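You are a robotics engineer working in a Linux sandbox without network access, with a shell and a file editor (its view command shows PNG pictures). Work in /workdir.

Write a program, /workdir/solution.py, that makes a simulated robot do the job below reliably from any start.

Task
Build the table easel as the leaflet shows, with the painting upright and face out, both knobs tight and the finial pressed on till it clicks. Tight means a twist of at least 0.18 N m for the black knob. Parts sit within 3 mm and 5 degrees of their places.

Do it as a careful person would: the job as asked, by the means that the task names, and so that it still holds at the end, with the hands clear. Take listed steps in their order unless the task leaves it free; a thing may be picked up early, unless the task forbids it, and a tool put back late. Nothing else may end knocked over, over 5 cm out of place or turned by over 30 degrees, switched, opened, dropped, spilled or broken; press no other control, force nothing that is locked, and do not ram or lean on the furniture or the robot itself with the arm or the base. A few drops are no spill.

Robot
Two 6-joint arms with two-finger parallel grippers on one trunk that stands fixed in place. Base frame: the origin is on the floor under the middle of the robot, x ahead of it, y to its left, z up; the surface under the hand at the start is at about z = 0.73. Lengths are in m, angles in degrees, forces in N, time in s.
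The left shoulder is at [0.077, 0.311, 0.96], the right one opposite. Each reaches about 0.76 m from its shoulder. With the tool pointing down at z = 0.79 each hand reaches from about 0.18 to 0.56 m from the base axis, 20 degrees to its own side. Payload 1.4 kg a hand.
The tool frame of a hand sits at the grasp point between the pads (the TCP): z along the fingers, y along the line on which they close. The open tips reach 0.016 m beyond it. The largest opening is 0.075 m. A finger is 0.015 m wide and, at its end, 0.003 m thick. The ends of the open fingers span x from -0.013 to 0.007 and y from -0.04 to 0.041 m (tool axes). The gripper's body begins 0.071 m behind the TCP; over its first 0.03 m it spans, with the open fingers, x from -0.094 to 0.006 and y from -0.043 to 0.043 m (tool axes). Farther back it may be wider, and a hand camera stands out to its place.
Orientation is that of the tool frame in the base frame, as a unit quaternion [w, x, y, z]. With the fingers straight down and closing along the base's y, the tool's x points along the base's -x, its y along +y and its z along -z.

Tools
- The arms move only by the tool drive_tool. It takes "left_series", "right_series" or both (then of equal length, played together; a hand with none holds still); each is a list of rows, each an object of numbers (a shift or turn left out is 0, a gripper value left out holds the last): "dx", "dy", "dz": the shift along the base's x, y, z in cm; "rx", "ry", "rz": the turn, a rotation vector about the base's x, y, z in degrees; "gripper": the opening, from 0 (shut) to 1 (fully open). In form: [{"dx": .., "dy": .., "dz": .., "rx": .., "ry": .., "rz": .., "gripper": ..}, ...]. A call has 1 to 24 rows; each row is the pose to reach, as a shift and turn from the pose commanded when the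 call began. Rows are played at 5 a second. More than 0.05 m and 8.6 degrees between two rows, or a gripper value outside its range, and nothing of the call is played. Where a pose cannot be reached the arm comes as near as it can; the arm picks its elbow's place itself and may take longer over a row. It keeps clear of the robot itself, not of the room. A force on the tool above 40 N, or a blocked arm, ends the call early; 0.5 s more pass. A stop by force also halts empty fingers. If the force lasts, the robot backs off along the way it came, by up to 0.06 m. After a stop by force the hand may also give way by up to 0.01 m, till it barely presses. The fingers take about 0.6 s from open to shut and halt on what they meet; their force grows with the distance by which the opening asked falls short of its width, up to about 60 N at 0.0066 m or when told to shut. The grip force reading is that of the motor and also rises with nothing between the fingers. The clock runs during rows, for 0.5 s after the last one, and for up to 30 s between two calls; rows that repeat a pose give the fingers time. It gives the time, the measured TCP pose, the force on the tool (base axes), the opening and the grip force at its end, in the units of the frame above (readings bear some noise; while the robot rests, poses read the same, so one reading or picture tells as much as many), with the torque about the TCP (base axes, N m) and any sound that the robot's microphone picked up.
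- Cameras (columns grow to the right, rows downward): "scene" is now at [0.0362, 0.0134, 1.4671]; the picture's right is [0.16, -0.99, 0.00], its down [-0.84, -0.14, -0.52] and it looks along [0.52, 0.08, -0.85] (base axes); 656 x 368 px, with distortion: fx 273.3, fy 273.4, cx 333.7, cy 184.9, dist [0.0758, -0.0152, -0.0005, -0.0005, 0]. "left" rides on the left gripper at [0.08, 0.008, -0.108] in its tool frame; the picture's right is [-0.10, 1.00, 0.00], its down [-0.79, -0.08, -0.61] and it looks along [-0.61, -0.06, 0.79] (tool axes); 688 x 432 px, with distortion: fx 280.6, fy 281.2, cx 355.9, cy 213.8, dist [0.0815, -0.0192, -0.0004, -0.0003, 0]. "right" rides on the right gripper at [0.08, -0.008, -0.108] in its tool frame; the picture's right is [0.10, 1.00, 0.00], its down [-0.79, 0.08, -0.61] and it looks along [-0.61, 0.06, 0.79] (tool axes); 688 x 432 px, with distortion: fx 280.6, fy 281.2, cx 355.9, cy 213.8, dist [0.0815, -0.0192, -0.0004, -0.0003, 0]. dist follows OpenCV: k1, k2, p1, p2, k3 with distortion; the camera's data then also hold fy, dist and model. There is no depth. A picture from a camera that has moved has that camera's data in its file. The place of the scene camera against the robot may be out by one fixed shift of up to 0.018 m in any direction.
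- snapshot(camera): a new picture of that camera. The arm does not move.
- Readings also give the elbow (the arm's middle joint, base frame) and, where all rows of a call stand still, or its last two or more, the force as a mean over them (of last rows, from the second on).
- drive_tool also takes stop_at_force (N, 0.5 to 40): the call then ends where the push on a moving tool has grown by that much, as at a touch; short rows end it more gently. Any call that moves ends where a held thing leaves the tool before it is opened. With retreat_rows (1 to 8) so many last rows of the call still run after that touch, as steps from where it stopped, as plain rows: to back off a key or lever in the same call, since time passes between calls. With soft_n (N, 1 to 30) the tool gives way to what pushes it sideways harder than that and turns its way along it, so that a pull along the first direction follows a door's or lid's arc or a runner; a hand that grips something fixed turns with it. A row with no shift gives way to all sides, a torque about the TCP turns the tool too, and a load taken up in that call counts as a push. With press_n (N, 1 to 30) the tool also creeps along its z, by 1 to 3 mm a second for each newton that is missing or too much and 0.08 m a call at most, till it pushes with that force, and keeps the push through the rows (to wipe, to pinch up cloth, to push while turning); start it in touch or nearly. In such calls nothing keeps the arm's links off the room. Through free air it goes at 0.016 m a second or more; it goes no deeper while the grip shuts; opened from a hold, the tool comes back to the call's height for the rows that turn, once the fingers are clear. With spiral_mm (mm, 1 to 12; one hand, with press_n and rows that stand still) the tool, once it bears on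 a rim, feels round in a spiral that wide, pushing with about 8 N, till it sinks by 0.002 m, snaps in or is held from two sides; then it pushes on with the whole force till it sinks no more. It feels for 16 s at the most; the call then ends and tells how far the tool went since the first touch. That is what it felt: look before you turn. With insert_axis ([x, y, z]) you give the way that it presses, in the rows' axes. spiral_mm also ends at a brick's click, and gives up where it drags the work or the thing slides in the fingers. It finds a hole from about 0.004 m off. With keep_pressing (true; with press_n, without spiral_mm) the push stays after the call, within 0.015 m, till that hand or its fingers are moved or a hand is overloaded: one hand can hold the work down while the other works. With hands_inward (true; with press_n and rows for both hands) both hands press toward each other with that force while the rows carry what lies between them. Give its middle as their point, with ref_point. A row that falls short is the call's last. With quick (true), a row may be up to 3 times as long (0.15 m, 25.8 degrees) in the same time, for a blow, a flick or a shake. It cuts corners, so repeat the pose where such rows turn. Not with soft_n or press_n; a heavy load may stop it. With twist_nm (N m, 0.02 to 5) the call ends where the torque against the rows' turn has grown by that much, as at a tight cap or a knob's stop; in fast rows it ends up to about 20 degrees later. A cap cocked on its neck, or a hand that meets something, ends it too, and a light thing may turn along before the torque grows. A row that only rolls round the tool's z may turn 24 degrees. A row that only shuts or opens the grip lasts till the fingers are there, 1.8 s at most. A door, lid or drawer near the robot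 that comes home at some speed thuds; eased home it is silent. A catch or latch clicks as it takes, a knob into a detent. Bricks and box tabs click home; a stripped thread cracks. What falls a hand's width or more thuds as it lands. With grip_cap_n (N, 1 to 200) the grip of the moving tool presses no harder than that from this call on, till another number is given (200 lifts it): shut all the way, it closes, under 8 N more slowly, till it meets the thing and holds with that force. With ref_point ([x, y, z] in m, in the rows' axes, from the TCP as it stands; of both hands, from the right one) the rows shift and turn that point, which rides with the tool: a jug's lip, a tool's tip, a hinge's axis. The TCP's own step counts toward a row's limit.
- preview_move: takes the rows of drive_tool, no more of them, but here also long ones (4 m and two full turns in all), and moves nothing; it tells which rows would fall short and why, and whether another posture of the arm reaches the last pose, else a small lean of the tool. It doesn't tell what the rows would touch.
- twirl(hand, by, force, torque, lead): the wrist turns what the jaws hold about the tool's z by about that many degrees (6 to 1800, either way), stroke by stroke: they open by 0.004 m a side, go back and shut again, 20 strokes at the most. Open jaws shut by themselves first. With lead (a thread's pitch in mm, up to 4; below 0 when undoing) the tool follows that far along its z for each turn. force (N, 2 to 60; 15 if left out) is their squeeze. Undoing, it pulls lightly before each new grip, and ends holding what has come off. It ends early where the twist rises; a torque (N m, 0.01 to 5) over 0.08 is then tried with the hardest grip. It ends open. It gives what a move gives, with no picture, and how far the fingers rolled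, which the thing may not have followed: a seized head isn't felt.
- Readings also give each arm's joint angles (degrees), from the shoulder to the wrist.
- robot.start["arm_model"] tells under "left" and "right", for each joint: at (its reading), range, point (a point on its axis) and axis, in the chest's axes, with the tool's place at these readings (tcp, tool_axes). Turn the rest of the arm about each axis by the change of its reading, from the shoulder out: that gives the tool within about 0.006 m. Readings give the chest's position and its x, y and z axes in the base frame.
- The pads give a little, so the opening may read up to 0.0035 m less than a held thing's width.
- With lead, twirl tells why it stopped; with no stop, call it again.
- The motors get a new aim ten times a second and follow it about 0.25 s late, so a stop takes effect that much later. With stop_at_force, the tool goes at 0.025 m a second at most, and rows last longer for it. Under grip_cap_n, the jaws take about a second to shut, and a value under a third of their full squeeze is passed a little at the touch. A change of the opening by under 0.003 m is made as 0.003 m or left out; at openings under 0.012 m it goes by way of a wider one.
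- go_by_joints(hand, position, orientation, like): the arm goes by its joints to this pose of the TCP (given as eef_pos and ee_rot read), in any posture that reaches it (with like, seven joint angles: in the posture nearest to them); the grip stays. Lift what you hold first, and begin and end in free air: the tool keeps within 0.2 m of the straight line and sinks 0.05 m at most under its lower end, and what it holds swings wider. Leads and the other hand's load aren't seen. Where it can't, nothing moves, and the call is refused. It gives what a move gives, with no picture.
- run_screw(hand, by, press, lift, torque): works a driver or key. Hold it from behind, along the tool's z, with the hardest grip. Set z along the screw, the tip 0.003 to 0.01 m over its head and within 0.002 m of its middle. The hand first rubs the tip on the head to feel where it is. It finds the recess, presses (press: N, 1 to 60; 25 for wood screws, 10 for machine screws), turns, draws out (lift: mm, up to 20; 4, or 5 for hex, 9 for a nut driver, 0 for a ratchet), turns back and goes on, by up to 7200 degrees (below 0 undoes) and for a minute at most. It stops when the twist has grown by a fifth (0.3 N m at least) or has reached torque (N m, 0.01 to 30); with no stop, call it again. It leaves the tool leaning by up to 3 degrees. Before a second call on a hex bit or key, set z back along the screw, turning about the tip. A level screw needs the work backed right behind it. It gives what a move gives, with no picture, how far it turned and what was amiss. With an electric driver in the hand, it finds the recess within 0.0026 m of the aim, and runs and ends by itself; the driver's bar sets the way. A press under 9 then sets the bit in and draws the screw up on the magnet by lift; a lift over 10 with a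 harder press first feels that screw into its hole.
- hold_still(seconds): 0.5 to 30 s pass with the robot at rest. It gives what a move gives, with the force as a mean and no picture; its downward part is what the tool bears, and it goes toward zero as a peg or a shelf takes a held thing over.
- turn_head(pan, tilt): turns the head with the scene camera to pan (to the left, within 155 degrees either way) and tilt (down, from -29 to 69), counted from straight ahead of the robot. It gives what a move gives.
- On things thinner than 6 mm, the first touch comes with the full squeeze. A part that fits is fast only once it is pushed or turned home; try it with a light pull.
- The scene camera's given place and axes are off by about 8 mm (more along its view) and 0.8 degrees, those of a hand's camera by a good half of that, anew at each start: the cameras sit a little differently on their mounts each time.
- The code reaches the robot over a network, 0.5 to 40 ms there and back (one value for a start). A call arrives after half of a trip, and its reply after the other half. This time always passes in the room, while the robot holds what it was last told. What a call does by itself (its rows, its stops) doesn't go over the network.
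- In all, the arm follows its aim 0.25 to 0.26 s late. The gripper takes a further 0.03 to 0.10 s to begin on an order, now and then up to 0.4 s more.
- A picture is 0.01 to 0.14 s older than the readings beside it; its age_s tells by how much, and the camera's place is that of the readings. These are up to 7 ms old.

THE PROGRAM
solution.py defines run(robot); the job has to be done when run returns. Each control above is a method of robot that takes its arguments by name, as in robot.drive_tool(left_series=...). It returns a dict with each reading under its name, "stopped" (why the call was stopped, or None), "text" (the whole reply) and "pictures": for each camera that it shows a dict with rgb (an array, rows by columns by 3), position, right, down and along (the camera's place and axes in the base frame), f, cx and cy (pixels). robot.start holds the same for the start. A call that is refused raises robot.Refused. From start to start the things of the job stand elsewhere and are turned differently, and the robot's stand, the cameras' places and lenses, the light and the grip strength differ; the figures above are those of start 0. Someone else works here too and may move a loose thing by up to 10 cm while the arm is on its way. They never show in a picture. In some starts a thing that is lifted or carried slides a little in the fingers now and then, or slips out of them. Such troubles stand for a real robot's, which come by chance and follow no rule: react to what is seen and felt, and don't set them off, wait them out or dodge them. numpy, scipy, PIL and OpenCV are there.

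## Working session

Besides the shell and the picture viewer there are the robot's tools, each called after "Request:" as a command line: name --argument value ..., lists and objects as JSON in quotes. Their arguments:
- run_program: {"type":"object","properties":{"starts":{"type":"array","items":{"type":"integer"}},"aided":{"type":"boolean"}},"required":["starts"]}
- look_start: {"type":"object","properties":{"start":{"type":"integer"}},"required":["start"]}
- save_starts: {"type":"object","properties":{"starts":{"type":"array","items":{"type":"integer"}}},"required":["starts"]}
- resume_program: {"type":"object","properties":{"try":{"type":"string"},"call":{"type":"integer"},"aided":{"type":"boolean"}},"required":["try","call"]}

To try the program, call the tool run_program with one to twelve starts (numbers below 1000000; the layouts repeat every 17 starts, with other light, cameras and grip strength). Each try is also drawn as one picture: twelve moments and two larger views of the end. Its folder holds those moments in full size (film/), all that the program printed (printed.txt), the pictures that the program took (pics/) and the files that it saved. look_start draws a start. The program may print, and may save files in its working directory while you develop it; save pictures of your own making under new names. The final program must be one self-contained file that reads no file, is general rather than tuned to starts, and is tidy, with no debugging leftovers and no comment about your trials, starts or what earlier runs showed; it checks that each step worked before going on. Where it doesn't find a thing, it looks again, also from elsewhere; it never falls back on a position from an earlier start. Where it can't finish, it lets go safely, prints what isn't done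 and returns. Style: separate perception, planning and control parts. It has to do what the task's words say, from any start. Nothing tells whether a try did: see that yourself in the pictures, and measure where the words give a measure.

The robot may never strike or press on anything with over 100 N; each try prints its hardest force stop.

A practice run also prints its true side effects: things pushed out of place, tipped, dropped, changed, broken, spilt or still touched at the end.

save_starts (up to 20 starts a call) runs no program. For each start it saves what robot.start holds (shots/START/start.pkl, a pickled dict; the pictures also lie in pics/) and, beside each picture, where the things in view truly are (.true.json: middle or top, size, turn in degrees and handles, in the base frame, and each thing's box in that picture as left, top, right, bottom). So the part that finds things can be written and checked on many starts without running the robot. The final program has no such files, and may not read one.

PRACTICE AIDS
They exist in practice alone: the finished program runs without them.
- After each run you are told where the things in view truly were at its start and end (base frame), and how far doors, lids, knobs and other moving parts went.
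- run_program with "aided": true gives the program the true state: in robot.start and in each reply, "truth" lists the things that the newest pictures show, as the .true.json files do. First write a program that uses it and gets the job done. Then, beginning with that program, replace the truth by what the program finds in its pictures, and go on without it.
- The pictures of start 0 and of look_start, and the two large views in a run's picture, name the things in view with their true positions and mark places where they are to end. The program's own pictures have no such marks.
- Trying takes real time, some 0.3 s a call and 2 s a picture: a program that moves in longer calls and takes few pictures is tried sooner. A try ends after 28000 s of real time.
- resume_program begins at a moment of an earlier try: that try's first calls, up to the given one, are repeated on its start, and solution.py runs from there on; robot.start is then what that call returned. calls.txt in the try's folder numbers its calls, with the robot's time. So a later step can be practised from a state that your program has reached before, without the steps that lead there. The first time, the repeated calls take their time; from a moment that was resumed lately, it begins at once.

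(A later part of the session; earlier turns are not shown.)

```bash
cd /workdir/dev; cat src/m_fitting.py
```

```text
# ======================================================================
# Control, part 4: fitting a held part into its place
# ======================================================================

HOVER = 6 * MM


class Fitting:
    """One step of the leaflet, from the moment at which a hand holds the part the right way."""

    tap = 0.0

    def __init__(self, handling, step, thing, hand=None):
        self.handling, self.world, self.rig, self.planner = handling, handling.world, handling.rig, handling.planner
        self.step, self.thing, self.hand = step, thing, hand or thing.holder
        self.watcher = self.world.other(self.hand)
        self.base = self.world.one("base")
        self.hosts = [self.world.at(host) for host in step.hosts]
        self.marks, self.seen, self.open_grasp, self.aside = step.tips, set(), None, np.eye(4)

    @property
    def grasp(self):
        """The tool's pose in the part's axes, also while the fingers are open round it."""
        return inverse(self.thing.local) if self.thing.holder else self.open_grasp

    def part_at(self, height):
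        """Where the part belongs at that height over its place, as its hosts now stand."""
        poses = np.array([host.pose @ inverse(host.place.place) @ self.step.lifted(height) for host in self.hosts])
        if len(poses) == 1:
            return poses[0]
        ends = transform_each(poses, self.step.tips)
        return frame(poses[:, :3, 2].sum(0), ends[1] - ends[0], ends.mean(0)) @ shift(*-self.step.tips.mean(0))

    def tool_at(self, height, spin=0.0):
        return self.aside @ self.part_at(height) @ turn_z(spin) @ self.grasp

    @property
    def out(self):
        return unit(self.part_at(1.0)[:3, 3] - self.part_at(0.0)[:3, 3])

    @property
    def height(self):
        return np.max((apply(self.thing.pose, self.step.tips) - apply(self.part_at(0), self.step.tips)) @ self.out)

    @property
    def offsets(self):
        """How far each mark on the part is beside its way."""
        off = apply(self.thing.pose, self.marks) - apply(self.part_at(self.height), self.marks)
        return off - np.outer(off @ self.out, self.out)

    def report(self, tag):  # DEV
        R = self.world.at(STEPS[0]).pose[:3, :3] @ EASEL[:3, :3]  # DEV
        note("  %s height %.1f off" % (tag, self.height * 1e3), (self.offsets @ R * 1e3).round(1).tolist(), "rot", (R.T @ self.thing.pose[:3, :3] @ step_between(self.part_at(0), self.thing.pose)[3:] / DEG).round(1), "sd %.2f" % (self.doubt_measure()(self.world.cov) * 1e3), "F", self.rig.reply[self.hand.name + "_wrist_force"], "base", (self.base.pose[:2, 3] * 1e3).round(), round(heading(self.base.pose) / DEG))  # DEV

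    def doubt_measure(self):
        """A function that tells from a covariance how well the marks are known against the hosts."""
        slopes = np.concatenate([
            self.world.slope(self.thing, host, frame(self.out, (0.6, 0.7, 0.4), mark))[:3] * [[1], [1], [0.5]]
            for host, mark in zip(itertools.cycle(self.hosts), apply(self.thing.pose, self.marks))])
        return lambda covariance: math.sqrt(np.trace(slopes @ covariance @ slopes.T) / len(self.marks))

    def glance(self):
        """Looks with each camera that can tell something from where it is."""
        nodes, doubt = [self.thing] + self.hosts, self.doubt_measure()
        for hand in (self.hand, self.watcher):
            if doubt(View(self.world, hand.lens, hand.camera).promise(nodes)) < 0.85 * doubt(self.world.cov):
                self.seen |= self.handling.look(hand, nodes)
        self.report("seen")  # DEV

    def sweep(self):
        """Some poses that the working hand goes through."""
        heights = np.linspace(0, self.step.travel + STAND_OFF, 2 + int(self.step.travel / 0.05))
        return [self.tool_at(0) @ shift(z=-BACK_OFF)] + [self.tool_at(height) for height in heights]

    def inspect(self, enough):
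        """Takes the other hand round till its pictures show the part well enough against its hosts."""
        nodes, doubt = [self.thing] + self.hosts, self.doubt_measure()
        for _ in range(3):
            if doubt(self.world.cov) < enough:
                break
            postures = [] if self.grasp is None else self.hand.frames_for(np.array(self.sweep()))
            sweep = [pair for frames in postures if np.all(np.isfinite(frames)) for pair in arm_shapes(frames, self.hand.opening)]
            focus = apply(self.thing.pose, self.marks).mean(0)
            posture, left = self.planner.best_outlook(self.watcher, nodes, focus, doubt, self.planner.space(arm=self.hand, more=sweep))
            note("  outlook %.2f -> %.2f" % (doubt(self.world.cov) * 1e3, left * 1e3))  # DEV
            if left > doubt(self.world.cov) or posture is self.watcher.q:
                break
            with contextlib.suppress(Stopped):
                self.handling.go(self.watcher, posture)
            self.seen |= self.handling.look(self.watcher, nodes)
            self.report("seen")  # DEV

    def push_of(self, force):
        """The force and torque at the tool that push the part along its way."""
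        along = -self.hand.pose[:3, :3].T @ self.out * force
        return np.r_[along, np.cross(apply(inverse(self.grasp), self.step.tips).mean(0), along)]

    def move(self, height, speed=0.025, force=0.0, free=False):
        """Leads the part along its way. A slanted wrist gives way to one side under a push, unless it is told the force."""
        astray = not free and np.linalg.norm(self.offsets, axis=1).max() > 1.5 * MM and self.height < self.step.travel
        self.rig.line(self.hand, self.tool_at(height), speed, [self.tool_at(self.height + 0.5 * MM)] * int(astray),
                      push=self.push_of(force), free=free)
        self.report("move to %.1f:" % (height * 1e3))  # DEV

    def review(self, enough=math.inf):
        """Looks again after a touch: the part may sit otherwise in the fingers, and the base may have shifted."""
        self.handling.shake(self.hand, 0.45, 0.7)
        self.world.loosen(self.base, on_a_level(self.base.pose, 0.3, 0.2))
        self.glance()
        self.inspect(enough)

    def approach(self):
        travel = self.step.travel
        self.handling.make_room(self.hand, self.sweep())
        self.handling.go(self.hand, self.hand.joints_to_reach(self.tool_at(travel + STAND_OFF)))
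        self.move(travel + 2 * HOVER, free=True)
        self.glance()
        self.inspect(0.45 * MM)
        if self.seen.isdisjoint(self.hosts):
            raise Missing(self.base)
        if self.thing not in self.seen:
            raise Missing(self.thing)

    def enter(self, depth):
        """Taps till the part goes in; the later taps feel round in a spiral."""
        travel = self.step.travel
        for count in range(10):
            across = (frame(self.out, (0.6, 0.7, 0.4)) @ turn_z(count * 137 * DEG))[:3, 0]
            self.aside = shift(*across * np.clip(0.3 * (count - 1), 0, 1) * MM)
            self.move(travel + HOVER, free=True)
            for deeper in (0, 5 * MM, 10 * MM):
                self.move(travel - depth - deeper, force=self.tap)
                self.review()
                if self.height < travel - 0.6 * depth:
                    self.aside = np.eye(4)
                    return
                self.inspect(0.6 * MM)
                if self.height > travel - 0.8 * MM or np.abs(self.offsets).max() > 2.5 * MM:
                    break
            self.move(travel + 2 * HOVER, free=True)
        raise Setback(f"the {self.step.name} does not go in")

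    def work_in(self, force):
        """Rocks a part that binds about its tips, pushing it on a little; then eases off."""
        start = self.height
        pivot = frame(self.step.out, (0.6, 0.7, 0.4), apply(self.step.lifted(0), self.step.tips).mean(0))
        pivot = inverse(self.step.lifted(0)) @ pivot
        lean = min(2.5 * DEG, 2.5 * MM / np.linalg.norm(self.grasp[:3, 3] - pivot[:3, 3]))
        tools = [self.part_at(start - 3 * MM * t) @ pivot @ turn(lean * math.sin(math.pi * t) * (X * math.cos(a) + Y * math.sin(a)))
                 @ inverse(pivot) @ self.grasp for t, a in zip(np.linspace(0, 1, 20), np.arange(20) * 50 * DEG)]
        self.rig.follow(self.hand, self.hand.joints_to_reach(np.array(tools)), self.push_of(force), free=False)
        self.report("worked %d" % force)  # DEV
        self.move(self.height)

    def slide_home(self):
        self.move(-2 * MM, 0.05)
        for force in (3, 5, 5, 8, 8, 12, 12, 16, 16, 0):
            self.review(1.0 * MM)
            if self.height < 1.2 * MM:
                return
            before = self.height
            self.work_in(force)
            if before - self.height > 2 * MM and self.height > 3 * MM:
                self.move(-2 * MM, 0.03)
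        raise Setback(f"the {self.step.name} does not go home")

    def placed_at(self, height):
        """The pose in which the part would rest at that height."""
        return self.part_at(height) @ inverse(self.step.lifted(0)) @ self.step.place

    def leave_at(self, height, covariance):
        """From now on the part counts as a piece of the easel."""
        self.world.put(self.thing, self.placed_at(height), covariance, self.base, self.base)
        self.thing.place = self.step

    def let_go(self, height=0.0):
        """Opens the hand, and makes sure that the part stays."""
        self.leave_at(height, spread(1.5, 0.7))
        self.open_grasp = None
        self.handling.open_and_withdraw(self.hand, self.thing.width)
        self.seen = self.handling.look(self.hand, [self.thing]) | self.handling.look(self.watcher, [self.thing])
        self.inspect(1.0 * MM)
        note("  placed", six(step_between(self.base.pose @ EASEL @ self.step.place, self.thing.pose)), self.world.misplacement(self.step) * 1e3)  # DEV
        if self.thing not in self.seen:
            self.find_on_its_way(max(height, 0.3 * self.step.travel))

    def find_on_its_way(self, highest):
        """Looks for a part that was let go anywhere from its place up to some height."""
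        heights = np.arange(0, highest + 5 * MM, 6 * MM)
        doubt = spread_at(self.thing.pose, frame(self.out, (0.6, 0.7, 0.4), self.thing.middle), spread((1, 1, 3), 1.5))
        in_view = False
        for hand in (self.hand, self.watcher):
            view = View(self.world, self.rig.picture(hand.name), hand.camera)
            view.check([thing for thing in self.world.things if thing.root is self.base and thing is not self.thing])
            merits = view.merits_at(self.thing, [inverse(self.thing.pose) @ self.placed_at(height) for height in heights], doubt)
            note("  on its way", merits.round(2))  # DEV
            if merits.max() > 0.62:
                self.leave_at(heights[merits.argmax()], doubt)
                view.match([self.thing])
                return
            in_view |= merits[0] > 0
        if in_view:
            raise Missing(self.thing)

    def break_off(self, setback):
        """After a setback, a part that is well in is left there, and one that is not is drawn clear."""
        if not self.thing.holder or np.abs(self.offsets).max() > 8 * MM or self.height > self.step.travel + STAND_OFF:
            return
        if isinstance(setback, Slipped) or self.height < self.step.travel - 5 * MM:
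            self.let_go(max(self.height, 0.0))
            raise Setback(str(setback))
        self.rig.line(self.hand, shift(*self.out * (self.step.travel + STAND_OFF - self.height)) @ self.hand.pose, 0.03, free=False)

    def put_in(self):
        self.approach()
        self.enter(min(7 * MM, self.step.travel))

    def finish(self):
        self.slide_home()
        self.let_go()

    def run(self, is_in=False):
        self.handling.attempt = self.hand, self.tool_at(0)
        try:
            if not is_in:
                self.put_in()
            self.finish()
        except Setback as setback:
            self.break_off(setback)
            raise


class Pegging(Fitting):
    """A peg has no stop, so it is slid to its depth by eye. It pivots between the pads easily, and then it binds."""

    tap = 0.5

    def __init__(self, *arguments):
        super().__init__(*arguments)
        self.marks = np.r_[self.step.tips, -0.7 * self.step.tips]

    def regrip(self):
        """Lets the peg find its own line in the hole, and takes it anew."""
        self.open_grasp = self.grasp
        self.leave_at(self.height, spread((0.8, 0.8, 1.0), 2.5))
        self.rig.grip(self.hand, self.thing.width + LEAVING_SLACK)
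        self.glance()
        self.inspect(0.7 * MM)
        self.rig.line(self.hand, self.tool_at(self.height), 0.02, free=False)
        self.handling.close_on(self.hand, self.thing, self.grasp, self.thing.width)
        self.report("regripped")  # DEV

    def slide_home(self):
        stalls = 0
        for _ in range(14):
            before = self.height
            way = np.clip(-before, -10 * MM, 4 * MM)
            self.move(before + way, 0.015, force=-np.clip(way / (6 * MM), -1.0, 1.0))
            self.review(0.8 * MM)
            if abs(self.height) < 1.0 * MM:
                return
            stalls = stalls + 1 if (self.height - before) / way < 0.35 else 0
            if stalls >= 2 and self.height < self.step.travel - 7 * MM:
                self.regrip()
                stalls = 0
        raise Setback(f"the {self.step.name} does not come to its depth")


class Pressing(Fitting):
    """The finial is pushed on till it clicks."""

    def __init__(self, *arguments):
        super().__init__(*arguments)
        self.clicks_before = self.rig.clicks

    def put_in(self):
        self.approach()
        self.enter(4 * MM)

    def finish(self):
        for force in (3, 3, 8, 14, 19, 23, 27, 31, 35):
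            height = self.height
            self.move(max(height - 5 * MM, -MM), 0.003, force)
            self.move(min(height, max(self.height, 0.0)))
            self.review()
            if self.rig.clicks > self.clicks_before:
                self.thing.fast = True
                return self.let_go()
        raise Setback("the finial does not click")


# ======================================================================
# Control, part 5: screwing the knobs on
# ======================================================================

THREAD_PITCH = 1.0 * MM
SPIN_STEP = 7.5 * DEG


class Turning(Fitting):
    """Strokes about a stud's axis, along which the tool need not lie."""

    def spins(self):
        """The longest clockwise series of spins that the arm can go through."""
        spins = -np.arange(96) * SPIN_STEP
        postures = self.hand.joints_to_reach(np.array([self.tool_at(self.step.travel / 2, spin) for spin in spins]))
        good = joint_room(postures) > 7 * DEG
        if self.thing.holder:
            above = np.array([self.tool_at(self.step.travel + STAND_OFF, spin) for spin in spins])
            good &= joint_room(self.hand.joints_to_reach(above)) > 1.5 * DEG
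        balls = arm_balls(self.hand.frames_at(postures[good]), hand_balls(self.thing.width + TAKING_SLACK))
        good[good] = self.planner.space(without=self.thing).clearance(balls) > 3 * MM
        runs = [list(run) for is_good, run in itertools.groupby(range(len(spins)), good.item) if is_good]
        if max(map(len, runs), default=0) < 5:
            raise Setback(f"the {self.hand.name} hand has no room to turn the {self.step.name}")
        return spins[max(runs, key=len)[:26]]

    def sweep(self):
        return [self.tool_at(self.step.travel / 2, spin) for spin in self.spins()[::-3]] + super().sweep()

    def stroke(self, start, end, height, per_row=SPIN_STEP, **options):
        tools = [self.tool_at(height, start + t * (end - start)) for t in eased(abs(end - start) / per_row)]
        self.rig.follow(self.hand, self.hand.joints_to_reach(np.array(tools)), free=False, **options)
        note("  stroke %d" % ((end - start) / DEG), six(step_between(self.part_at(height) @ turn_z(end), self.hand.pose @ inverse(self.grasp))), "T %.2f" % self.torque, self.hand.opening)  # DEV

    @property
    def torque(self):
        """How hard the knob holds against the hand, with the arm's own friction."""
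        return np.dot(self.rig.reply[f"{self.hand.name}_torque"], self.out)


class Threading(Turning):
    """Sets a knob on its stud and gives it a first stroke, so that it stays there."""

    def put_in(self):
        spins = self.spins()
        self.world.relabel(self.thing, turn_z(-spins[0]))
        self.approach()
        travel, end = self.step.travel, spins[-1] - spins[0]
        for _ in range(6):
            self.move(travel + HOVER, free=True)
            self.move(travel - 4 * MM, force=0.5)
            self.review(0.5 * MM)
            if np.abs(self.offsets).max() < 2.5 * MM:
                self.stroke(0, end, travel - 3.5 * MM, 6 * DEG, push=self.push_of(1.0))
                self.review(0.5 * MM)
                if self.height < travel - 1.1 * MM and np.abs(self.offsets).max() < 1.5 * MM:
                    return
                self.stroke(end, 0, travel - 2 * MM)
            self.move(travel + 2 * HOVER, free=True)
        raise Setback(f"the {self.step.name} does not take the thread")

    def finish(self):
        self.let_go(self.height)


class Tightening(Turning):
    """Turns a knob that sits on its stud till it is tight."""

    TIGHT = 0.26

    def __init__(self, handling, step, thing):
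        hand, grasp, _ = handling.planner.best_finisher(thing)
        super().__init__(handling, step, thing, hand)
        self.open_grasp, self.free_torques, self.turned = grasp, [0.17], 0.0

    @property
    def spin(self):
        return heading(inverse(self.part_at(0)) @ self.hand.pose @ inverse(self.grasp))

    @property
    def twist(self):
        """By how much the torque is over that of the knob's free turning."""
        return self.torque - np.median(self.free_torques)

    def turn_on(self, start, end, per_row):
        """Turns the gripped knob; tells whether it met with resistance."""
        try:
            self.stroke(start, end, self.height - 0.5 * MM, per_row, opening=0.0, twist_nm=0.22)
            resisted = self.twist > self.TIGHT / 2
        except Stopped as stop:
            note("  ", stop, "T %.2f" % self.torque)  # DEV
            resisted = True
        if abs(self.hand.opening - self.thing.width) > 4 * MM:
            raise Setback(f"the fingers slid off the {self.step.name}")
        angle = (start - end) / 2 - wrap(self.spin - (start + end) / 2)
        self.turned += max(angle, 10 * DEG)
        self.free_torques += [] if resisted else [self.torque]
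        self.thing.local = self.thing.local @ shift(z=-THREAD_PITCH * angle / (2 * math.pi))
        self.world.loosen(self.thing, spread((0.1, 0.1, 0.07), 0.1))
        return resisted

    def is_tight(self):
        """Turns on a little, slowly: the knob must hold against that."""
        start = self.spin
        for angle in (2.5, 4.5, 6.5, 9):
            self.stroke(self.spin, start - angle * DEG, self.height, 1.5 * DEG)
            if self.twist > self.TIGHT:
                return True
        return False

    def screw_down(self, spins):
        """A tight knob takes the whole easel along, so near the seat the strokes are made slowly and in short pieces."""
        for count in itertools.count():
            self.stroke(spins.mean() + wrap(self.spin - spins.mean()), spins[0], self.height, opening=self.thing.width + TAKING_SLACK)
            if count % 3 == 0:
                self.review()
            piece, per_row = (65 * DEG, SPIN_STEP) if self.height > 2.8 * MM else (24 * DEG, 3.5 * DEG)
            for start, end in itertools.pairwise(np.linspace(spins[0], spins[-1], 1 + math.ceil(np.ptp(spins) / piece))):
                if self.turn_on(start, end, per_row) and self.is_tight():
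                    return
            if self.turned > 9 * 2 * math.pi:
                raise Setback(f"the {self.step.name} does not come tight")

    def leave(self):
        """Lets go and looks: the easel may have turned about the stud."""
        self.handling.open_and_withdraw(self.hand, self.thing.width + 5 * MM)
        self.world.loosen(self.base, spread_at(self.base.pose, pose(None, self.thing.middle), spread((2, 2, 0), (0, 0, 3))))
        self.handling.look(self.hand, [self.thing])
        self.review(0.4 * MM)

    def run(self):
        self.handling.attempt = self.hand, self.tool_at(0)
        spins = self.spins()
        entries = np.array([self.tool_at(self.height, spin) @ shift(z=-BACK_OFF) for spin in spins])
        entry = np.argmax(joint_room(self.hand.rough_joints(entries)))
        note("spins", spins[[0, -1]] / DEG, self.hand.name, "tilt", angle_between(self.grasp[:3, 2], -Z) / DEG, self.grasp[:3, 3] * 1e3)  # DEV
        self.handling.park(self.watcher)
        self.handling.go(self.hand, self.hand.joints_to_reach(entries[entry]), self.thing.width + TAKING_SLACK)
        self.glance()
        try:
            self.rig.line(self.hand, self.tool_at(self.height, spins[entry]))
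            self.screw_down(spins)
        finally:
            self.leave()
        if self.height > 2.5 * MM:
            raise Setback(f"the {self.step.name} binds above its seat")
        self.thing.fast = True


FITTINGS = {"peg": Pegging, "knob": Threading, "finial": Pressing}
```

```bash
cd /workdir/dev; cat src/i_motion.py src/j_routes.py
```

```text
# ======================================================================
# Planning, part 2: paths, and places from which to look
# ======================================================================

PARKED = np.array([-23, 0, 92, 78, 90, -20]) * DEG
RAISED = np.array([0, -20, 85, 55, 90, 0]) * DEG
JOINT_REACH = np.array([0.45, 0.5, 0.4, 0.28, 0.22, 0.13])
LEEWAY = 18 * MM


class Setback(Exception):
    """Something did not go as planned; the message tells what."""


class Stopped(Setback):
    """The robot has ended a call early."""


class Missing(Setback):
    def __init__(self, thing, what="is not where it was"):
        super().__init__(f"the {thing.kind.name} {what}")
        self.thing = thing


class Slipped(Missing):
    def __init__(self, thing):
        super().__init__(thing, "slipped out of the fingers")


def join_trees(ends, targets, advance):
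    """Grows a tree of ways from each end toward the targets, till they meet; gives the whole way."""
    trees = [[[end]] for end in ends]

    def grow(tree, target):
        way = tree[np.linalg.norm(([way[-1] for way in tree] - target) * JOINT_REACH, axis=1).argmin()]
        tree.append(way + [advance(way[-1], target)])
        return tree[-1]

    for k, target in enumerate([ends[1], *targets]):
        first = grow(trees[k % 2], target)
        second = grow(trees[1 - k % 2], first[-1])
        if second[-1] is first[-1]:
            return (first + second[-2::-1])[::1 - 2 * (k % 2)]
    return None


def straightened(way, is_free):
    """Leaves out corners of a way, and draws the others in."""
    way = list(way)
    for share in (0.5, 0.25, 0.25, 0.0):
        k = 1
        while k < len(way) - 1:
            if is_free(way[k - 1], way[k + 1]):
                del way[k]
                continue
            for pull in ((way[k - 1] + way[k + 1]) / 2, way[k - 1], way[k + 1]) if share else ():
                corner = way[k] + share * (pull - way[k])
                if is_free(way[k - 1], corner) and is_free(corner, way[k + 1]):
                    way[k] = corner
            k += 1
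    return np.array(way)


class MotionPlanner:
    def __init__(self, world):
        self.world = world
        self.random = np.random.default_rng(0)

    def space(self, without=None, arm=None, more=()):
        """The room and all things at rest, maybe without one of them and with one arm and its load."""
        things = [thing for thing in self.world.things if thing.known and thing is not without and thing.holder in (None, arm)]
        placed = self.world.room + [(thing.shape, thing.pose) for thing in things] + list(more)
        return Space(placed + (arm_shapes(arm.frames, arm.opening) if arm else []), self.world.clutter)

    def body(self, hand):
        """The balls of a hand and of what it holds."""
        held = self.world.held_by(hand)
        return np.concatenate([hand_balls(hand.opening)] + ([place_balls(held.local, held.kind.balls)] if held else []))

    def clearance(self, hand, q, space, table=True):
        return space.clearance(arm_balls(hand.frames_at(q), self.body(hand)), table=table)

    def detours(self, hand, start, goal, count):
        """Postures to go by: the two ends lifted and drawn back, and others between and around them."""
        normal = self.random.normal
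        tools = tool_at(hand.name, np.array([start, goal]))[self.random.integers(2, size=count)]
        back = np.abs(normal(size=(count, 1))) * 0.06 * tools[:, :3, 2]
        aside = np.c_[normal(size=(count, 2)) * 0.04, np.abs(normal(size=count)) * 0.2]
        tools[:, :3, 3] += aside * self.random.random((count, 1)) - back
        between = start + self.random.random((count, 1)) * (goal - start)
        between += self.random.random((count, 1)) * (RAISED - between) * (0, 1, 1, 0.5, 0.5, 0) + normal(size=(count, 6)) * 18 * DEG
        postures = np.r_[joints_for(hand.name, tools), between]
        return self.random.permutation(postures[joint_room(postures) > 3 * DEG])

    def path(self, hand, goal):
        """Postures between which the arm can go straight to the goal, clear of everything, or None."""
        if not np.all(np.isfinite(goal)):
            raise Setback(f"the {hand.name} arm cannot reach that far")
        space = self.space(arm=self.world.other(hand))
        ends = np.array([hand.q, goal])
        at_ends = self.clearance(hand, ends, space)

        def advance(a, b, leeway):
            """The farthest posture on the straight way from a to b that the arm gets to."""
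            postures = np.linspace(a, b, 2 + int(np.abs(a - b) @ JOINT_REACH / 0.012))
            away = np.linalg.norm((postures[:, None] - ends) * JOINT_REACH, axis=2)
            needed = np.minimum((at_ends - 1.5 * MM + 5 * leeway * away).min(1), leeway)
            for k in range(0, len(postures), 14):
                blocked = self.clearance(hand, postures[k:k + 14], space) <= needed[k:k + 14]
                if blocked.any():
                    return postures[max(k + blocked.argmax() - 3, 0)]
            return b

        for count, leeway in ((40, 1.5 * LEEWAY), (150, LEEWAY), (200, 0.7 * LEEWAY), (300, 0.45 * LEEWAY)):
            way = join_trees(ends, self.detours(hand, *ends, count), functools.partial(advance, leeway=leeway))
            if way is not None:
                return straightened(way, lambda a, b: advance(a, b, leeway) is b)[1:]
        return None

    def way_out(self, hand, length):
        """The pose to which an open hand best draws back from what it has let go."""
        tool, space = hand.pose, self.space(arm=self.world.other(hand))
        x, _, z = tool[:3, :3].T
        ways = unit([-z, -z + 0.5 * x, -z - 0.5 * x, -z + 0.6 * Z, -z + 2 * Z, Z])
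        for share in (1, 0.7, 0.45):
            tools = np.array([[shift(*way * share * length * t) @ tool for t in (0.2, 0.4, 0.7, 1)] for way in ways])
            good = np.flatnonzero(joint_room(hand.rough_joints(tools)).min(1) > min(2 * DEG, joint_room(hand.q) - 0.7 * DEG))
            if len(good):
                gaps = space.clearance(arm_balls(hand.frames_for(tools[good]), self.body(hand)), 0.01)
                return tools[good[np.argmax(gaps.min(1) + 0.2 * gaps.mean(1) + 1.5 * MM * (good == 0))], -1]
        return tool

    def in_the_way(self, hand, tools):
        """Whether the other arm is too near to where this one would be with its tool at some poses."""
        other, frames = self.world.other(hand), hand.frames_for(np.array(tools))
        balls = arm_balls(frames[np.isfinite(frames).all((1, 2, 3))], self.body(hand))
        return Space(arm_shapes(other.frames, other.opening)).clearance(balls, table=False).min(initial=1) < LEEWAY

    def outlooks(self, hand, focus, space, distances, count):
        """Free postures, unlike each other, in which the hand's camera has the focus in plain sight."""
        tries = 6000
        toward = unit(self.random.normal(size=(tries, 3)))
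        toward[:, 2] = np.abs(toward[:, 2])
        distance = self.random.uniform(*distances, (tries, 1))
        aside = np.c_[self.random.uniform(-0.5, 0.5, tries), self.random.uniform(-0.5, -0.1, tries), np.ones(tries)]
        cameras = frame(-toward, self.random.normal(size=(tries, 3)), focus + toward * distance) @ inverse(frame(aside, X))
        postures = hand.rough_joints(cameras @ inverse(hand.camera.local))
        good = np.flatnonzero(joint_room(postures) > 5 * DEG)[:900]
        sight = focus + toward[good, None] * np.linspace(0.045, distance[good, 0], 10, axis=1)[..., None]
        good = good[space.clearance(np.concatenate([sight, np.zeros(sight.shape[:2] + (1,))], 2), clutter=False) > 3 * MM]
        good = good[self.clearance(hand, postures[good], space) > 1.4 * LEEWAY] if len(good) else good
        effort = distance[good, 0] + 0.05 * np.linalg.norm((postures[good] - hand.q) * JOINT_REACH, axis=1)
        return postures[good[distinct(toward[good], -effort, 0.3, count)]]

    def best_outlook(self, hand, nodes, focus, doubt, space, distances=(0.13, 0.27)):
        """The posture whose picture of the nodes would leave the least doubt(covariance), and that doubt."""
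        now, best = hand.q, (None, math.inf)
        for posture in [now] + list(self.outlooks(hand, focus, space, distances, 14)):
            hand.q = posture
            view = View(self.world, hand.lens, hand.camera)
            view.aim(spread(0.7, 0.15))
            left = doubt(view.promise(nodes)) * (1 + 0.3 * np.linalg.norm((posture - now) * JOINT_REACH))
            best = min(best, (posture, left), key=lambda pair: pair[1])
        hand.q = now
        return best

    def sight(self, lens, camera, unseen, points):
        """How well (0 to 1) a camera at that pose sees each point, and from which direction."""
        local = apply(inverse(camera), points)
        way, distance = unit(camera[:3, 3] - points), np.linalg.norm(local, axis=1)
        pixels = lens.project(local)
        seen = (local[:, 2] > 0.05) & lens.inside(pixels, 20) & ~unseen.take(lens.index_of(pixels))
        for thing in self.world.things:
            if thing.known and apply(thing.pose, thing.shape.corners)[:, 2].max() > TABLE_Z + 0.045:
                back = inverse(thing.pose)
                seen &= ~thing.shape.hides(apply(back, camera[:3, 3]), apply(back, points))
        return seen * np.clip(way[:, 2] / 0.8, 0, 1) * np.minimum(0.3 / distance, 1) ** 2, way

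    def best_overview(self, hand, points, shots):
        """The posture whose picture adds the most to what the shots show of some points, and how much that is."""
        earlier = [self.sight(shot.picture, shot.pose, shot.unseen, points) for shot in shots]
        fingers = grown(hand.lens.silhouette(hand_shapes(inverse(hand.camera.local), hand.opening)[:3]), 12)

        def gain(posture):
            quality, way = self.sight(hand.lens, hand.frames_at(posture)[6] @ hand.camera.local, fingers, points)
            for seen, before in earlier:
                quality = quality * (1 - seen * (0.5 + 0.5 * np.exp(-np.sum((way - before) ** 2, 1) / 0.4 ** 2)))
            return quality.sum() / (1 + 0.15 * np.linalg.norm((posture - hand.q) * JOINT_REACH))

        need = np.prod([1 - 0.6 * seen for seen, _ in earlier], 0) * np.exp(-np.linalg.norm(points - hand.shoulder.pose[:3, 3], axis=1) / 0.15)
        space = self.space(arm=self.world.other(hand))
        postures = [posture for focus in self.random.choice(points, 4, p=need / need.sum())
                    for posture in self.outlooks(hand, focus, space, (0.22, 0.42), 30)]
        return max(((posture, gain(posture)) for posture in postures), key=lambda pair: pair[1], default=(None, 0.0))
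# ======================================================================
# Planning, part 3: which hand takes a part how, and whether it has to change hands
# ======================================================================

BACK_OFF = 40 * MM
STAND_OFF = 22 * MM
TAKING_SLACK = 12 * MM
LEAVING_SLACK = 7 * MM
DEAD_END = 12.0
SHOVE, RUN_UP = 45 * MM, 12 * MM
FINGERTIP = shift(z=15 * MM)


@dataclass(eq=False)
class Berth:
    """Where a part is taken or put: its pose (or several), the shift that brings it clear, and extra costs."""
    pose: np.ndarray
    clear: np.ndarray
    slack: float
    weigh: object = None
    grasps: dict = None

    @property
    def stations(self):
        """The tool's way: (motion in the room, motion in its own axes, slack of the fingers). The first three are its ends."""
        count = math.ceil(np.linalg.norm(self.clear) / 0.03)
        return ([(np.eye(4), shift(z=-back), self.slack) for back in (0, BACK_OFF)]
                + [(shift(*self.clear * k / count), np.eye(4), 0.0) for k in range(count, -1, -1)])


@dataclass(eq=False)
class Route:
    """The grasp to begin with, and the part's next pose: its goal, a meeting with the other hand, or the table.

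    For a shove, there is no grasp, and the poses are those between which the tool goes.
    """
    cost: float
    hand: Hand
    grasp: Grasps
    then: str
    pose: np.ndarray
    next_grasp: Grasps = None


def resting(T, kind, slack=TAKING_SLACK):
    """The berth of a part that lies somewhere. No finger goes under it."""
    return Berth(T, Z * (0.045 if kind.name == "painting" else 0.03), slack,
                 lambda tools, cost: np.where(np.abs(tools[..., 2, 1]) < 0.5, cost, np.inf))


def shoved(thing, point, way):
    """The poses through which a part goes, roughly, when a point of it is pushed along the table."""
    poses = [thing.pose]
    for k in range(4):
        here = point + k * way / 4
        arm = (here - apply(poses[-1], thing.shape.middle)) * (1, 1, 0)
        angle = np.cross(arm, way / 4)[2] / (arm @ arm + thing.shape.radius ** 2 / 4)
        poses.append(shift(*here + way / 4) @ turn_z(angle) @ shift(*-here) @ poses[-1])
    return np.array(poses)


def stroke_lengths(cost):
    """For each spin of a round part, how many further ones, clockwise, are workable too."""
    workable, length = np.isfinite(cost), np.zeros(cost.shape, int)
    for k in range(1, 14):
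        workable = workable & np.isfinite(np.roll(cost, k, axis=-2))
        length += workable
    return length


def goal_of(step, easel):
    """The berth at which a step's part is let go."""
    out = easel[:3, :3] @ step.out

    def weigh(tools, cost):
        slant = 1 - np.abs(tools[..., :3, :3] @ unit(TOOL_OFFSET) @ out)
        if step.kind.name == "knob":
            length = stroke_lengths(cost)
            return np.where(length >= 4, cost + 10 / np.maximum(length, 1) + slant, np.inf)
        return cost + 3 * slant if step.kind.name in ("peg", "finial") else cost

    return Berth(easel @ step.lifted(0), out * (step.travel + STAND_OFF), LEAVING_SLACK, weigh)


def room_cost(room):
    return 0.9 * np.exp(-room / (12 * DEG))


def gap_cost(gap):
    return 1.2 * np.exp(-gap / (2.5 * MM))


def cheapest(routes):
    return min((route for route in routes if route), key=lambda route: route.cost, default=None)


class RoutePlanner(MotionPlanner):
    def __init__(self, world):
        super().__init__(world)
        self.failures = []

    def dislike(self, hand, tools):
        """An extra cost for poses of the tool near those at which the hand has failed."""
        cost = np.zeros(len(tools))
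        for failed in (tool for who, tool in self.failures if who is hand):
            apart = (tools - failed)[:, :3] / (0.5, 0.5, 0.5, 15 * MM)
            cost += 4 * np.exp(-np.sum(apart ** 2, (1, 2)))
        return np.minimum(cost, 7.5)

    def rate(self, hand, kind, grasps, berth, space, lenient=False):
        """The cost of working at the berth, for each of its poses, each look-alike pose and each grasp."""
        tools = berth.pose[..., None, None, :, :] @ kind.alike()[:, None] @ grasps.tool
        flat, width = tools.reshape(-1, 4, 4), np.broadcast_to(grasps.width, tools.shape[:-2]).ravel()
        stations = berth.stations
        room, gap = np.full((2, len(flat)), np.inf)
        live = np.arange(len(flat))
        for before, after, _ in stations[:3]:
            postures = hand.rough_joints(before @ flat[live] @ after)
            room[live] = np.minimum(room[live], joint_room(postures))
            live = live[room[live] > (0.5 if lenient else 4) * DEG]
        for every, (before, after, slack) in itertools.product((7, 1), stations):
            for across in np.unique(width[live]):
                some = live[width[live] == across]
                frames = hand.frames_for(before @ flat[some] @ after)
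                balls = hand_balls(min(across + slack, FULL_OPENING))[::-every]
                gap[some] = np.minimum(gap[some], space.clearance(arm_balls(frames, balls), 0.012))
            live = live[gap[live] > (-1.5 if lenient else 1.0) * MM]
        cost = np.full(len(flat), np.inf)
        cost[live] = room_cost(room[live]) + gap_cost(gap[live]) + self.dislike(hand, flat[live])
        cost = cost.reshape(tools.shape[:-2])
        return berth.weigh(tools, cost) if berth.weigh else cost

    def takers(self, thing, space):
        """For each hand, the grasps by which it can take the part where it lies, or the one it has."""
        if thing.holder:
            grasp = Grasps(inverse(thing.local)[None], np.array([thing.width]), np.zeros(1))
            return {hand: grasp.pick(slice(int(hand is thing.holder))) for hand in self.world.hands.values()}
        grasps, alike, found = grasps_of(thing.kind), thing.kind.alike(), {}
        for hand in self.world.hands.values():
            cost = self.rate(hand, thing.kind, grasps, resting(thing.pose, thing.kind), space)
            if np.isfinite(cost).sum() < 40:
                cost = np.minimum(cost, 1.5 + self.rate(hand, thing.kind, grasps, resting(thing.pose, thing.kind, LEAVING_SLACK), space))
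            found[hand] = Grasps(alike[cost.argmin(0)] @ grasps.tool, grasps.width, None).costing(grasps.cost + cost.min(0))
        return found

    def opening_round(self, hand, thing, tool, width):
        """How wide to open the fingers for a grasp: less where there is little room."""
        balls = arm_balls(hand.frames_for(thing.pose @ tool), hand_balls(width + TAKING_SLACK))
        return width + (LEAVING_SLACK if self.space(without=thing).clearance(balls) < 0.3 * MM else TAKING_SLACK)

    def finishers(self, kind, goal, space):
        """For each hand, the grasps by which it can put the part at the goal."""
        if goal.grasps is None:
            grasps = grasps_of(kind)
            goal.grasps = {hand: grasps.costing(grasps.cost + self.rate(hand, kind, grasps, goal, space).min(0))
                           for hand in self.world.hands.values()}
        return goal.grasps

    def direct(self, hand, kind, grasps, goal, space, lenient):
        if not len(grasps):
            return None
        cost = self.rate(hand, kind, grasps, goal, space, lenient) + grasps.cost
        like, best = np.unravel_index(cost.argmin(), cost.shape)
        if np.isfinite(cost.min()):
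            return Route(cost.min(), hand, grasps.pick([best]), "goal", goal.pose @ kind.alike()[like])

    @functools.cache
    def meeting_postures(self, hand):
        """Postures that put a hand where the other one can come, too."""
        postures = self.random.uniform(JOINT_LOW, JOINT_HIGH, (400000, 6))
        postures = postures[(joint_room(postures) > 14 * DEG) & (np.abs(postures[:, 0] - 25 * DEG) < 65 * DEG)]
        x, y, z = tool_at(hand.name, postures)[:, :3, 3].T
        return postures[(np.abs(x - 0.4) < 0.16) & (np.abs(y) < 0.25) & (np.abs(z - 1.0) < 0.17)][:2500]

    def by_other_hand(self, giver, kind, gives, takes, space):
        """The best way to pass the part from one hand to the other."""
        taker, drawn_back = self.world.other(giver), shift(z=-BACK_OFF)
        if not len(gives) or not len(takes):
            return None
        postures = self.meeting_postures(giver)
        postures = postures[space.clearance(arm_balls(giver.frames_at(postures), hand_balls(0.05)[::-3]), 0.05) > 2.5 * LEEWAY]
        tools = giver.frames_at(postures)[:, 6]
        own_room = np.minimum(joint_room(postures), joint_room(giver.rough_joints(tools @ drawn_back)))
        gives, takes = gives.variety(24), takes.variety(60).moved(kind.alike(30 * DEG))
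        options = []
        for a, (give, width, cost) in enumerate(zip(gives.tool, gives.width, gives.cost)):
            hand = Space(hand_shapes(give, width + LEAVING_SLACK))
            gap = np.array([hand.clearance(place_balls(takes.tool, hand_balls(across + TAKING_SLACK)), 0.02, table=False)
                            for across in (takes.width.min(), takes.width.max())]).min(0)
            fitting = takes.costing(np.where(gap > 4 * MM, takes.cost + np.exp(-gap / (8 * MM)), np.inf)).variety(10)
            for b, take in enumerate(fitting.tool):
                second = tools @ inverse(give) @ take
                room = np.minimum(own_room, joint_room(taker.rough_joints(second)))
                live = np.flatnonzero(room > 7 * DEG)
                room = np.minimum(room[live], joint_room(taker.rough_joints(second[live] @ drawn_back)))
                live, room = live[room > 7 * DEG], room[room > 7 * DEG]
                total = cost + fitting.cost[b] + room_cost(room) + 2 * (tools[live, 2, 3] - 0.85) + self.dislike(taker, second[live])
                options += [(total[k], a, fitting.pick([b]), live[k]) for k in np.argsort(total)[:4]]
        for cost, a, take, k in sorted(options, key=lambda option: option[0])[:120]:
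            part = tools[k] @ inverse(gives.tool[a])
            frames = taker.frames_for(part @ take.tool @ np.array([np.eye(4), drawn_back]))
            first = Space(arm_shapes(giver.frames_at(postures[k]), gives.width[a])[2:])
            balls = arm_balls(frames, hand_balls(FULL_OPENING))
            if (min(space.clearance(balls, 0.05).min(), space.clearance(place_balls(part, kind.balls), 0.05)) > 2 * LEEWAY
                    and first.clearance(arm_balls(frames, BODY_BALLS)).min() > 12 * MM):
                return Route(cost + 2.0, giver, gives.pick([a]), "other hand", part, take)

    def there_and_back(self, hand, kind, gives, finishes, space):
        """A way to pass the part to the other hand, so that this one can take it anew."""
        between, routes = grasps_of(kind).variety(40), []
        for k in range(len(between) if len(gives) and len(finishes) else 0):
            back = self.by_other_hand(self.world.other(hand), kind, between.pick([k]), finishes, space)
            there = back and self.by_other_hand(hand, kind, gives, between.pick([k]), space)
            if there:
                there.cost += back.cost
                routes.append(there)
        return cheapest(routes)

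    def free_spots(self, kind, space, count):
        """Poses in which the part could lie on the bare table."""
        spots = np.array([shift(x, y, TABLE_Z) @ turn_z(yaw) @ kind.rests[int(rest * kind.steady)] for x, y, yaw, rest in
                          self.random.uniform((0.22, -0.45, 0, 0), (0.52, 0.45, 2 * math.pi, 1), (12 * count, 4))])
        return spots[space.clearance(place_balls(spots, kind.balls), table=False) > 0.02][:count]

    def by_table(self, kind, takers, finishers, space):
        """The best way to put the part down so that it can be taken anew, if possible by one of the finishers."""
        spots = self.free_spots(kind, space, 30 if kind.is_round else 150)
        if not len(spots):
            return None
        berth, onward, routes = resting(spots, kind), np.full(len(spots), DEAD_END), []
        for hand, grasps in finishers.items():
            if len(grasps):
                grasps = grasps.variety(20)
                onward = np.minimum(onward, (self.rate(hand, kind, grasps, berth, space) + grasps.cost).min((1, 2)))
        for hand, grasps in takers.items():
            if len(grasps):
                grasps = grasps.variety(20)
                cost = self.rate(hand, kind, grasps, berth, space) + grasps.cost + onward[:, None, None]
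                spot, like, best = np.unravel_index(cost.argmin(), cost.shape)
                if np.isfinite(cost.min()):
                    routes.append(Route(cost.min() + 1.5, hand, grasps.pick([best]), "table", spots[spot] @ kind.alike()[like]))
        return cheapest(routes)

    def pushes(self, hand, thing, space, by_hook, count=4000):
        """Pairs of the tool's poses between which the shut fingertips can push at a side of the part, or drag it by a hole."""
        outward = unit((thing.middle - hand.shoulder.pose[:3, 3]) * (1, 1, 0))
        aside = self.random.normal(size=(2, count, 3)) * (1, 1, 0)
        if by_hook:
            points, ways = self.random.choice(apply(thing.pose, np.multiply(thing.kind.hooks, MM)), count), unit(0.5 * aside[0] - outward)
        else:
            points, normals = apply(thing.pose, thing.shape.skin), thing.shape.skin_normal @ thing.pose[:3, :3].T
            highest = min(points[:, 2].max() - 4 * MM, points[:, 2].min() + 18 * MM)
            spot = self.random.choice(np.flatnonzero((np.abs(normals[:, 2]) < 0.5) & (points[:, 2] < highest)), count)
            ways = -unit(normals[spot] * (1, 1, 0))
            points = points[spot] - RUN_UP * ways
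        slant = self.random.uniform(0, 1.2, (count, 1)) * outward + 0.35 * aside[1]
        tools = np.repeat((frame(slant - Z, self.random.normal(size=(count, 3)), points) @ inverse(FINGERTIP))[:, None], 6, 1)
        tools[..., :3, 3] += np.linspace(0, SHOVE + 8 * MM, 6)[:, None] * ways[:, None]
        tools = np.concatenate([shift(z=0.03) @ tools[:, [0, -1]], tools], 1)
        tools = tools[joint_room(hand.rough_joints(tools)).min(1) > 4 * DEG][:400]
        balls = arm_balls(hand.frames_for(tools), hand_balls(0.0))
        own_gap = Space([(thing.shape, shift(z=-13 * MM * by_hook) @ thing.pose)]).clearance(balls[:, [0, 2]], 0.01)
        return tools[np.minimum(space.clearance(balls, 0.01).min(1), own_gap.min(1)) > 2.5 * MM][:, [2, -1]]

    def by_shove(self, thing, space):
        """The best way to push or drag a part that no hand can take toward a place where one can."""
        routes, grasps = [], grasps_of(thing.kind).variety(300)
        for hand, by_hook in itertools.product(self.world.hands.values(), {False, bool(thing.kind.hooks)}):
            pushes, shoulder = self.pushes(hand, thing, space, by_hook), hand.shoulder.pose[:3, 3]
            tips, costs = (pushes @ FINGERTIP)[..., :3, 3], self.dislike(hand, pushes[:, 0]) + 2 * pushes[:, 0, 2, 2]
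            for k in distinct(tips.reshape(-1, 6), -costs, 10 * MM, 25):
                way = unit(tips[k, 1] - tips[k, 0])
                poses = shoved(thing, tips[k, 0] + RUN_UP * way, SHOVE * way)
                gaps = space.clearance(place_balls(shift(z=4 * MM) @ poses, thing.kind.balls), table=False)
                choices = np.isfinite(self.rate(hand, thing.kind, grasps, resting(poses[-1], thing.kind), space)).sum()
                nearer = np.linalg.norm(thing.middle - shoulder) - np.linalg.norm(apply(poses[-1], thing.shape.middle) - shoulder)
                if gaps.min() > min(gaps[0], 0) - 1.5 * MM and (choices > 2 or nearer > 10 * MM):
                    routes.append(Route(2 * DEAD_END + costs[k] - 10 * nearer - math.log(1 + choices), hand, None, "shove", pushes[k]))
        return cheapest(routes)

    def route(self, thing, goal):
        """The best way to get the part from where it is to the goal, or None."""
        kind, space = thing.kind, self.space(without=thing)
        takers = self.takers(thing, space)
        best = cheapest(self.direct(hand, kind, grasps, goal, space, thing.holder is not None) for hand, grasps in takers.items())
        if best is None or best.cost > (8.5 if thing.holder else 4.5):
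            finishers = self.finishers(kind, goal, space)
            best = cheapest([best, self.by_table(kind, takers, finishers, space)] + [
                self.by_other_hand(hand, kind, grasps, finishers[self.world.other(hand)], space)
                for hand, grasps in takers.items() if kind.passable])
            if kind.passable and (best is None or best.cost > DEAD_END):
                best = cheapest([best] + [self.there_and_back(hand, kind, grasps, finishers[hand], space)
                                          for hand, grasps in takers.items()])
            if best is None and not thing.holder and any(map(len, finishers.values())):
                best = self.by_shove(thing, space)
        return best

    def best_finisher(self, thing):
        """The hand that can best work on a part that sits in the easel, the tool's pose in the part's axes, and the width."""
        goal, space = goal_of(thing.place, self.world.one("base").pose @ EASEL), self.space(without=thing)
        goal.clear = thing.pose[:3, 3] - goal.pose[:3, 3]
        best = cheapest(self.direct(hand, thing.kind, grasps_of(thing.kind), goal, space, False) for hand in self.world.hands.values())
        if best is None:
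            raise Setback(f"no hand can reach the {thing.place.name}")
        return best.hand, inverse(goal.pose) @ best.pose @ best.grasp.tool[0], best.grasp.width[0]

    def easiest(self, things, goal):
        """That one of some like parts which is the easiest to get to the goal, and its route."""
        routes = {thing: self.route(thing, goal) for thing in things}
        best = cheapest(routes.values())
        if best is None:
            raise Missing(things[0], "seems to be out of reach")
        return next(thing for thing in things if routes[thing] is best), best
```

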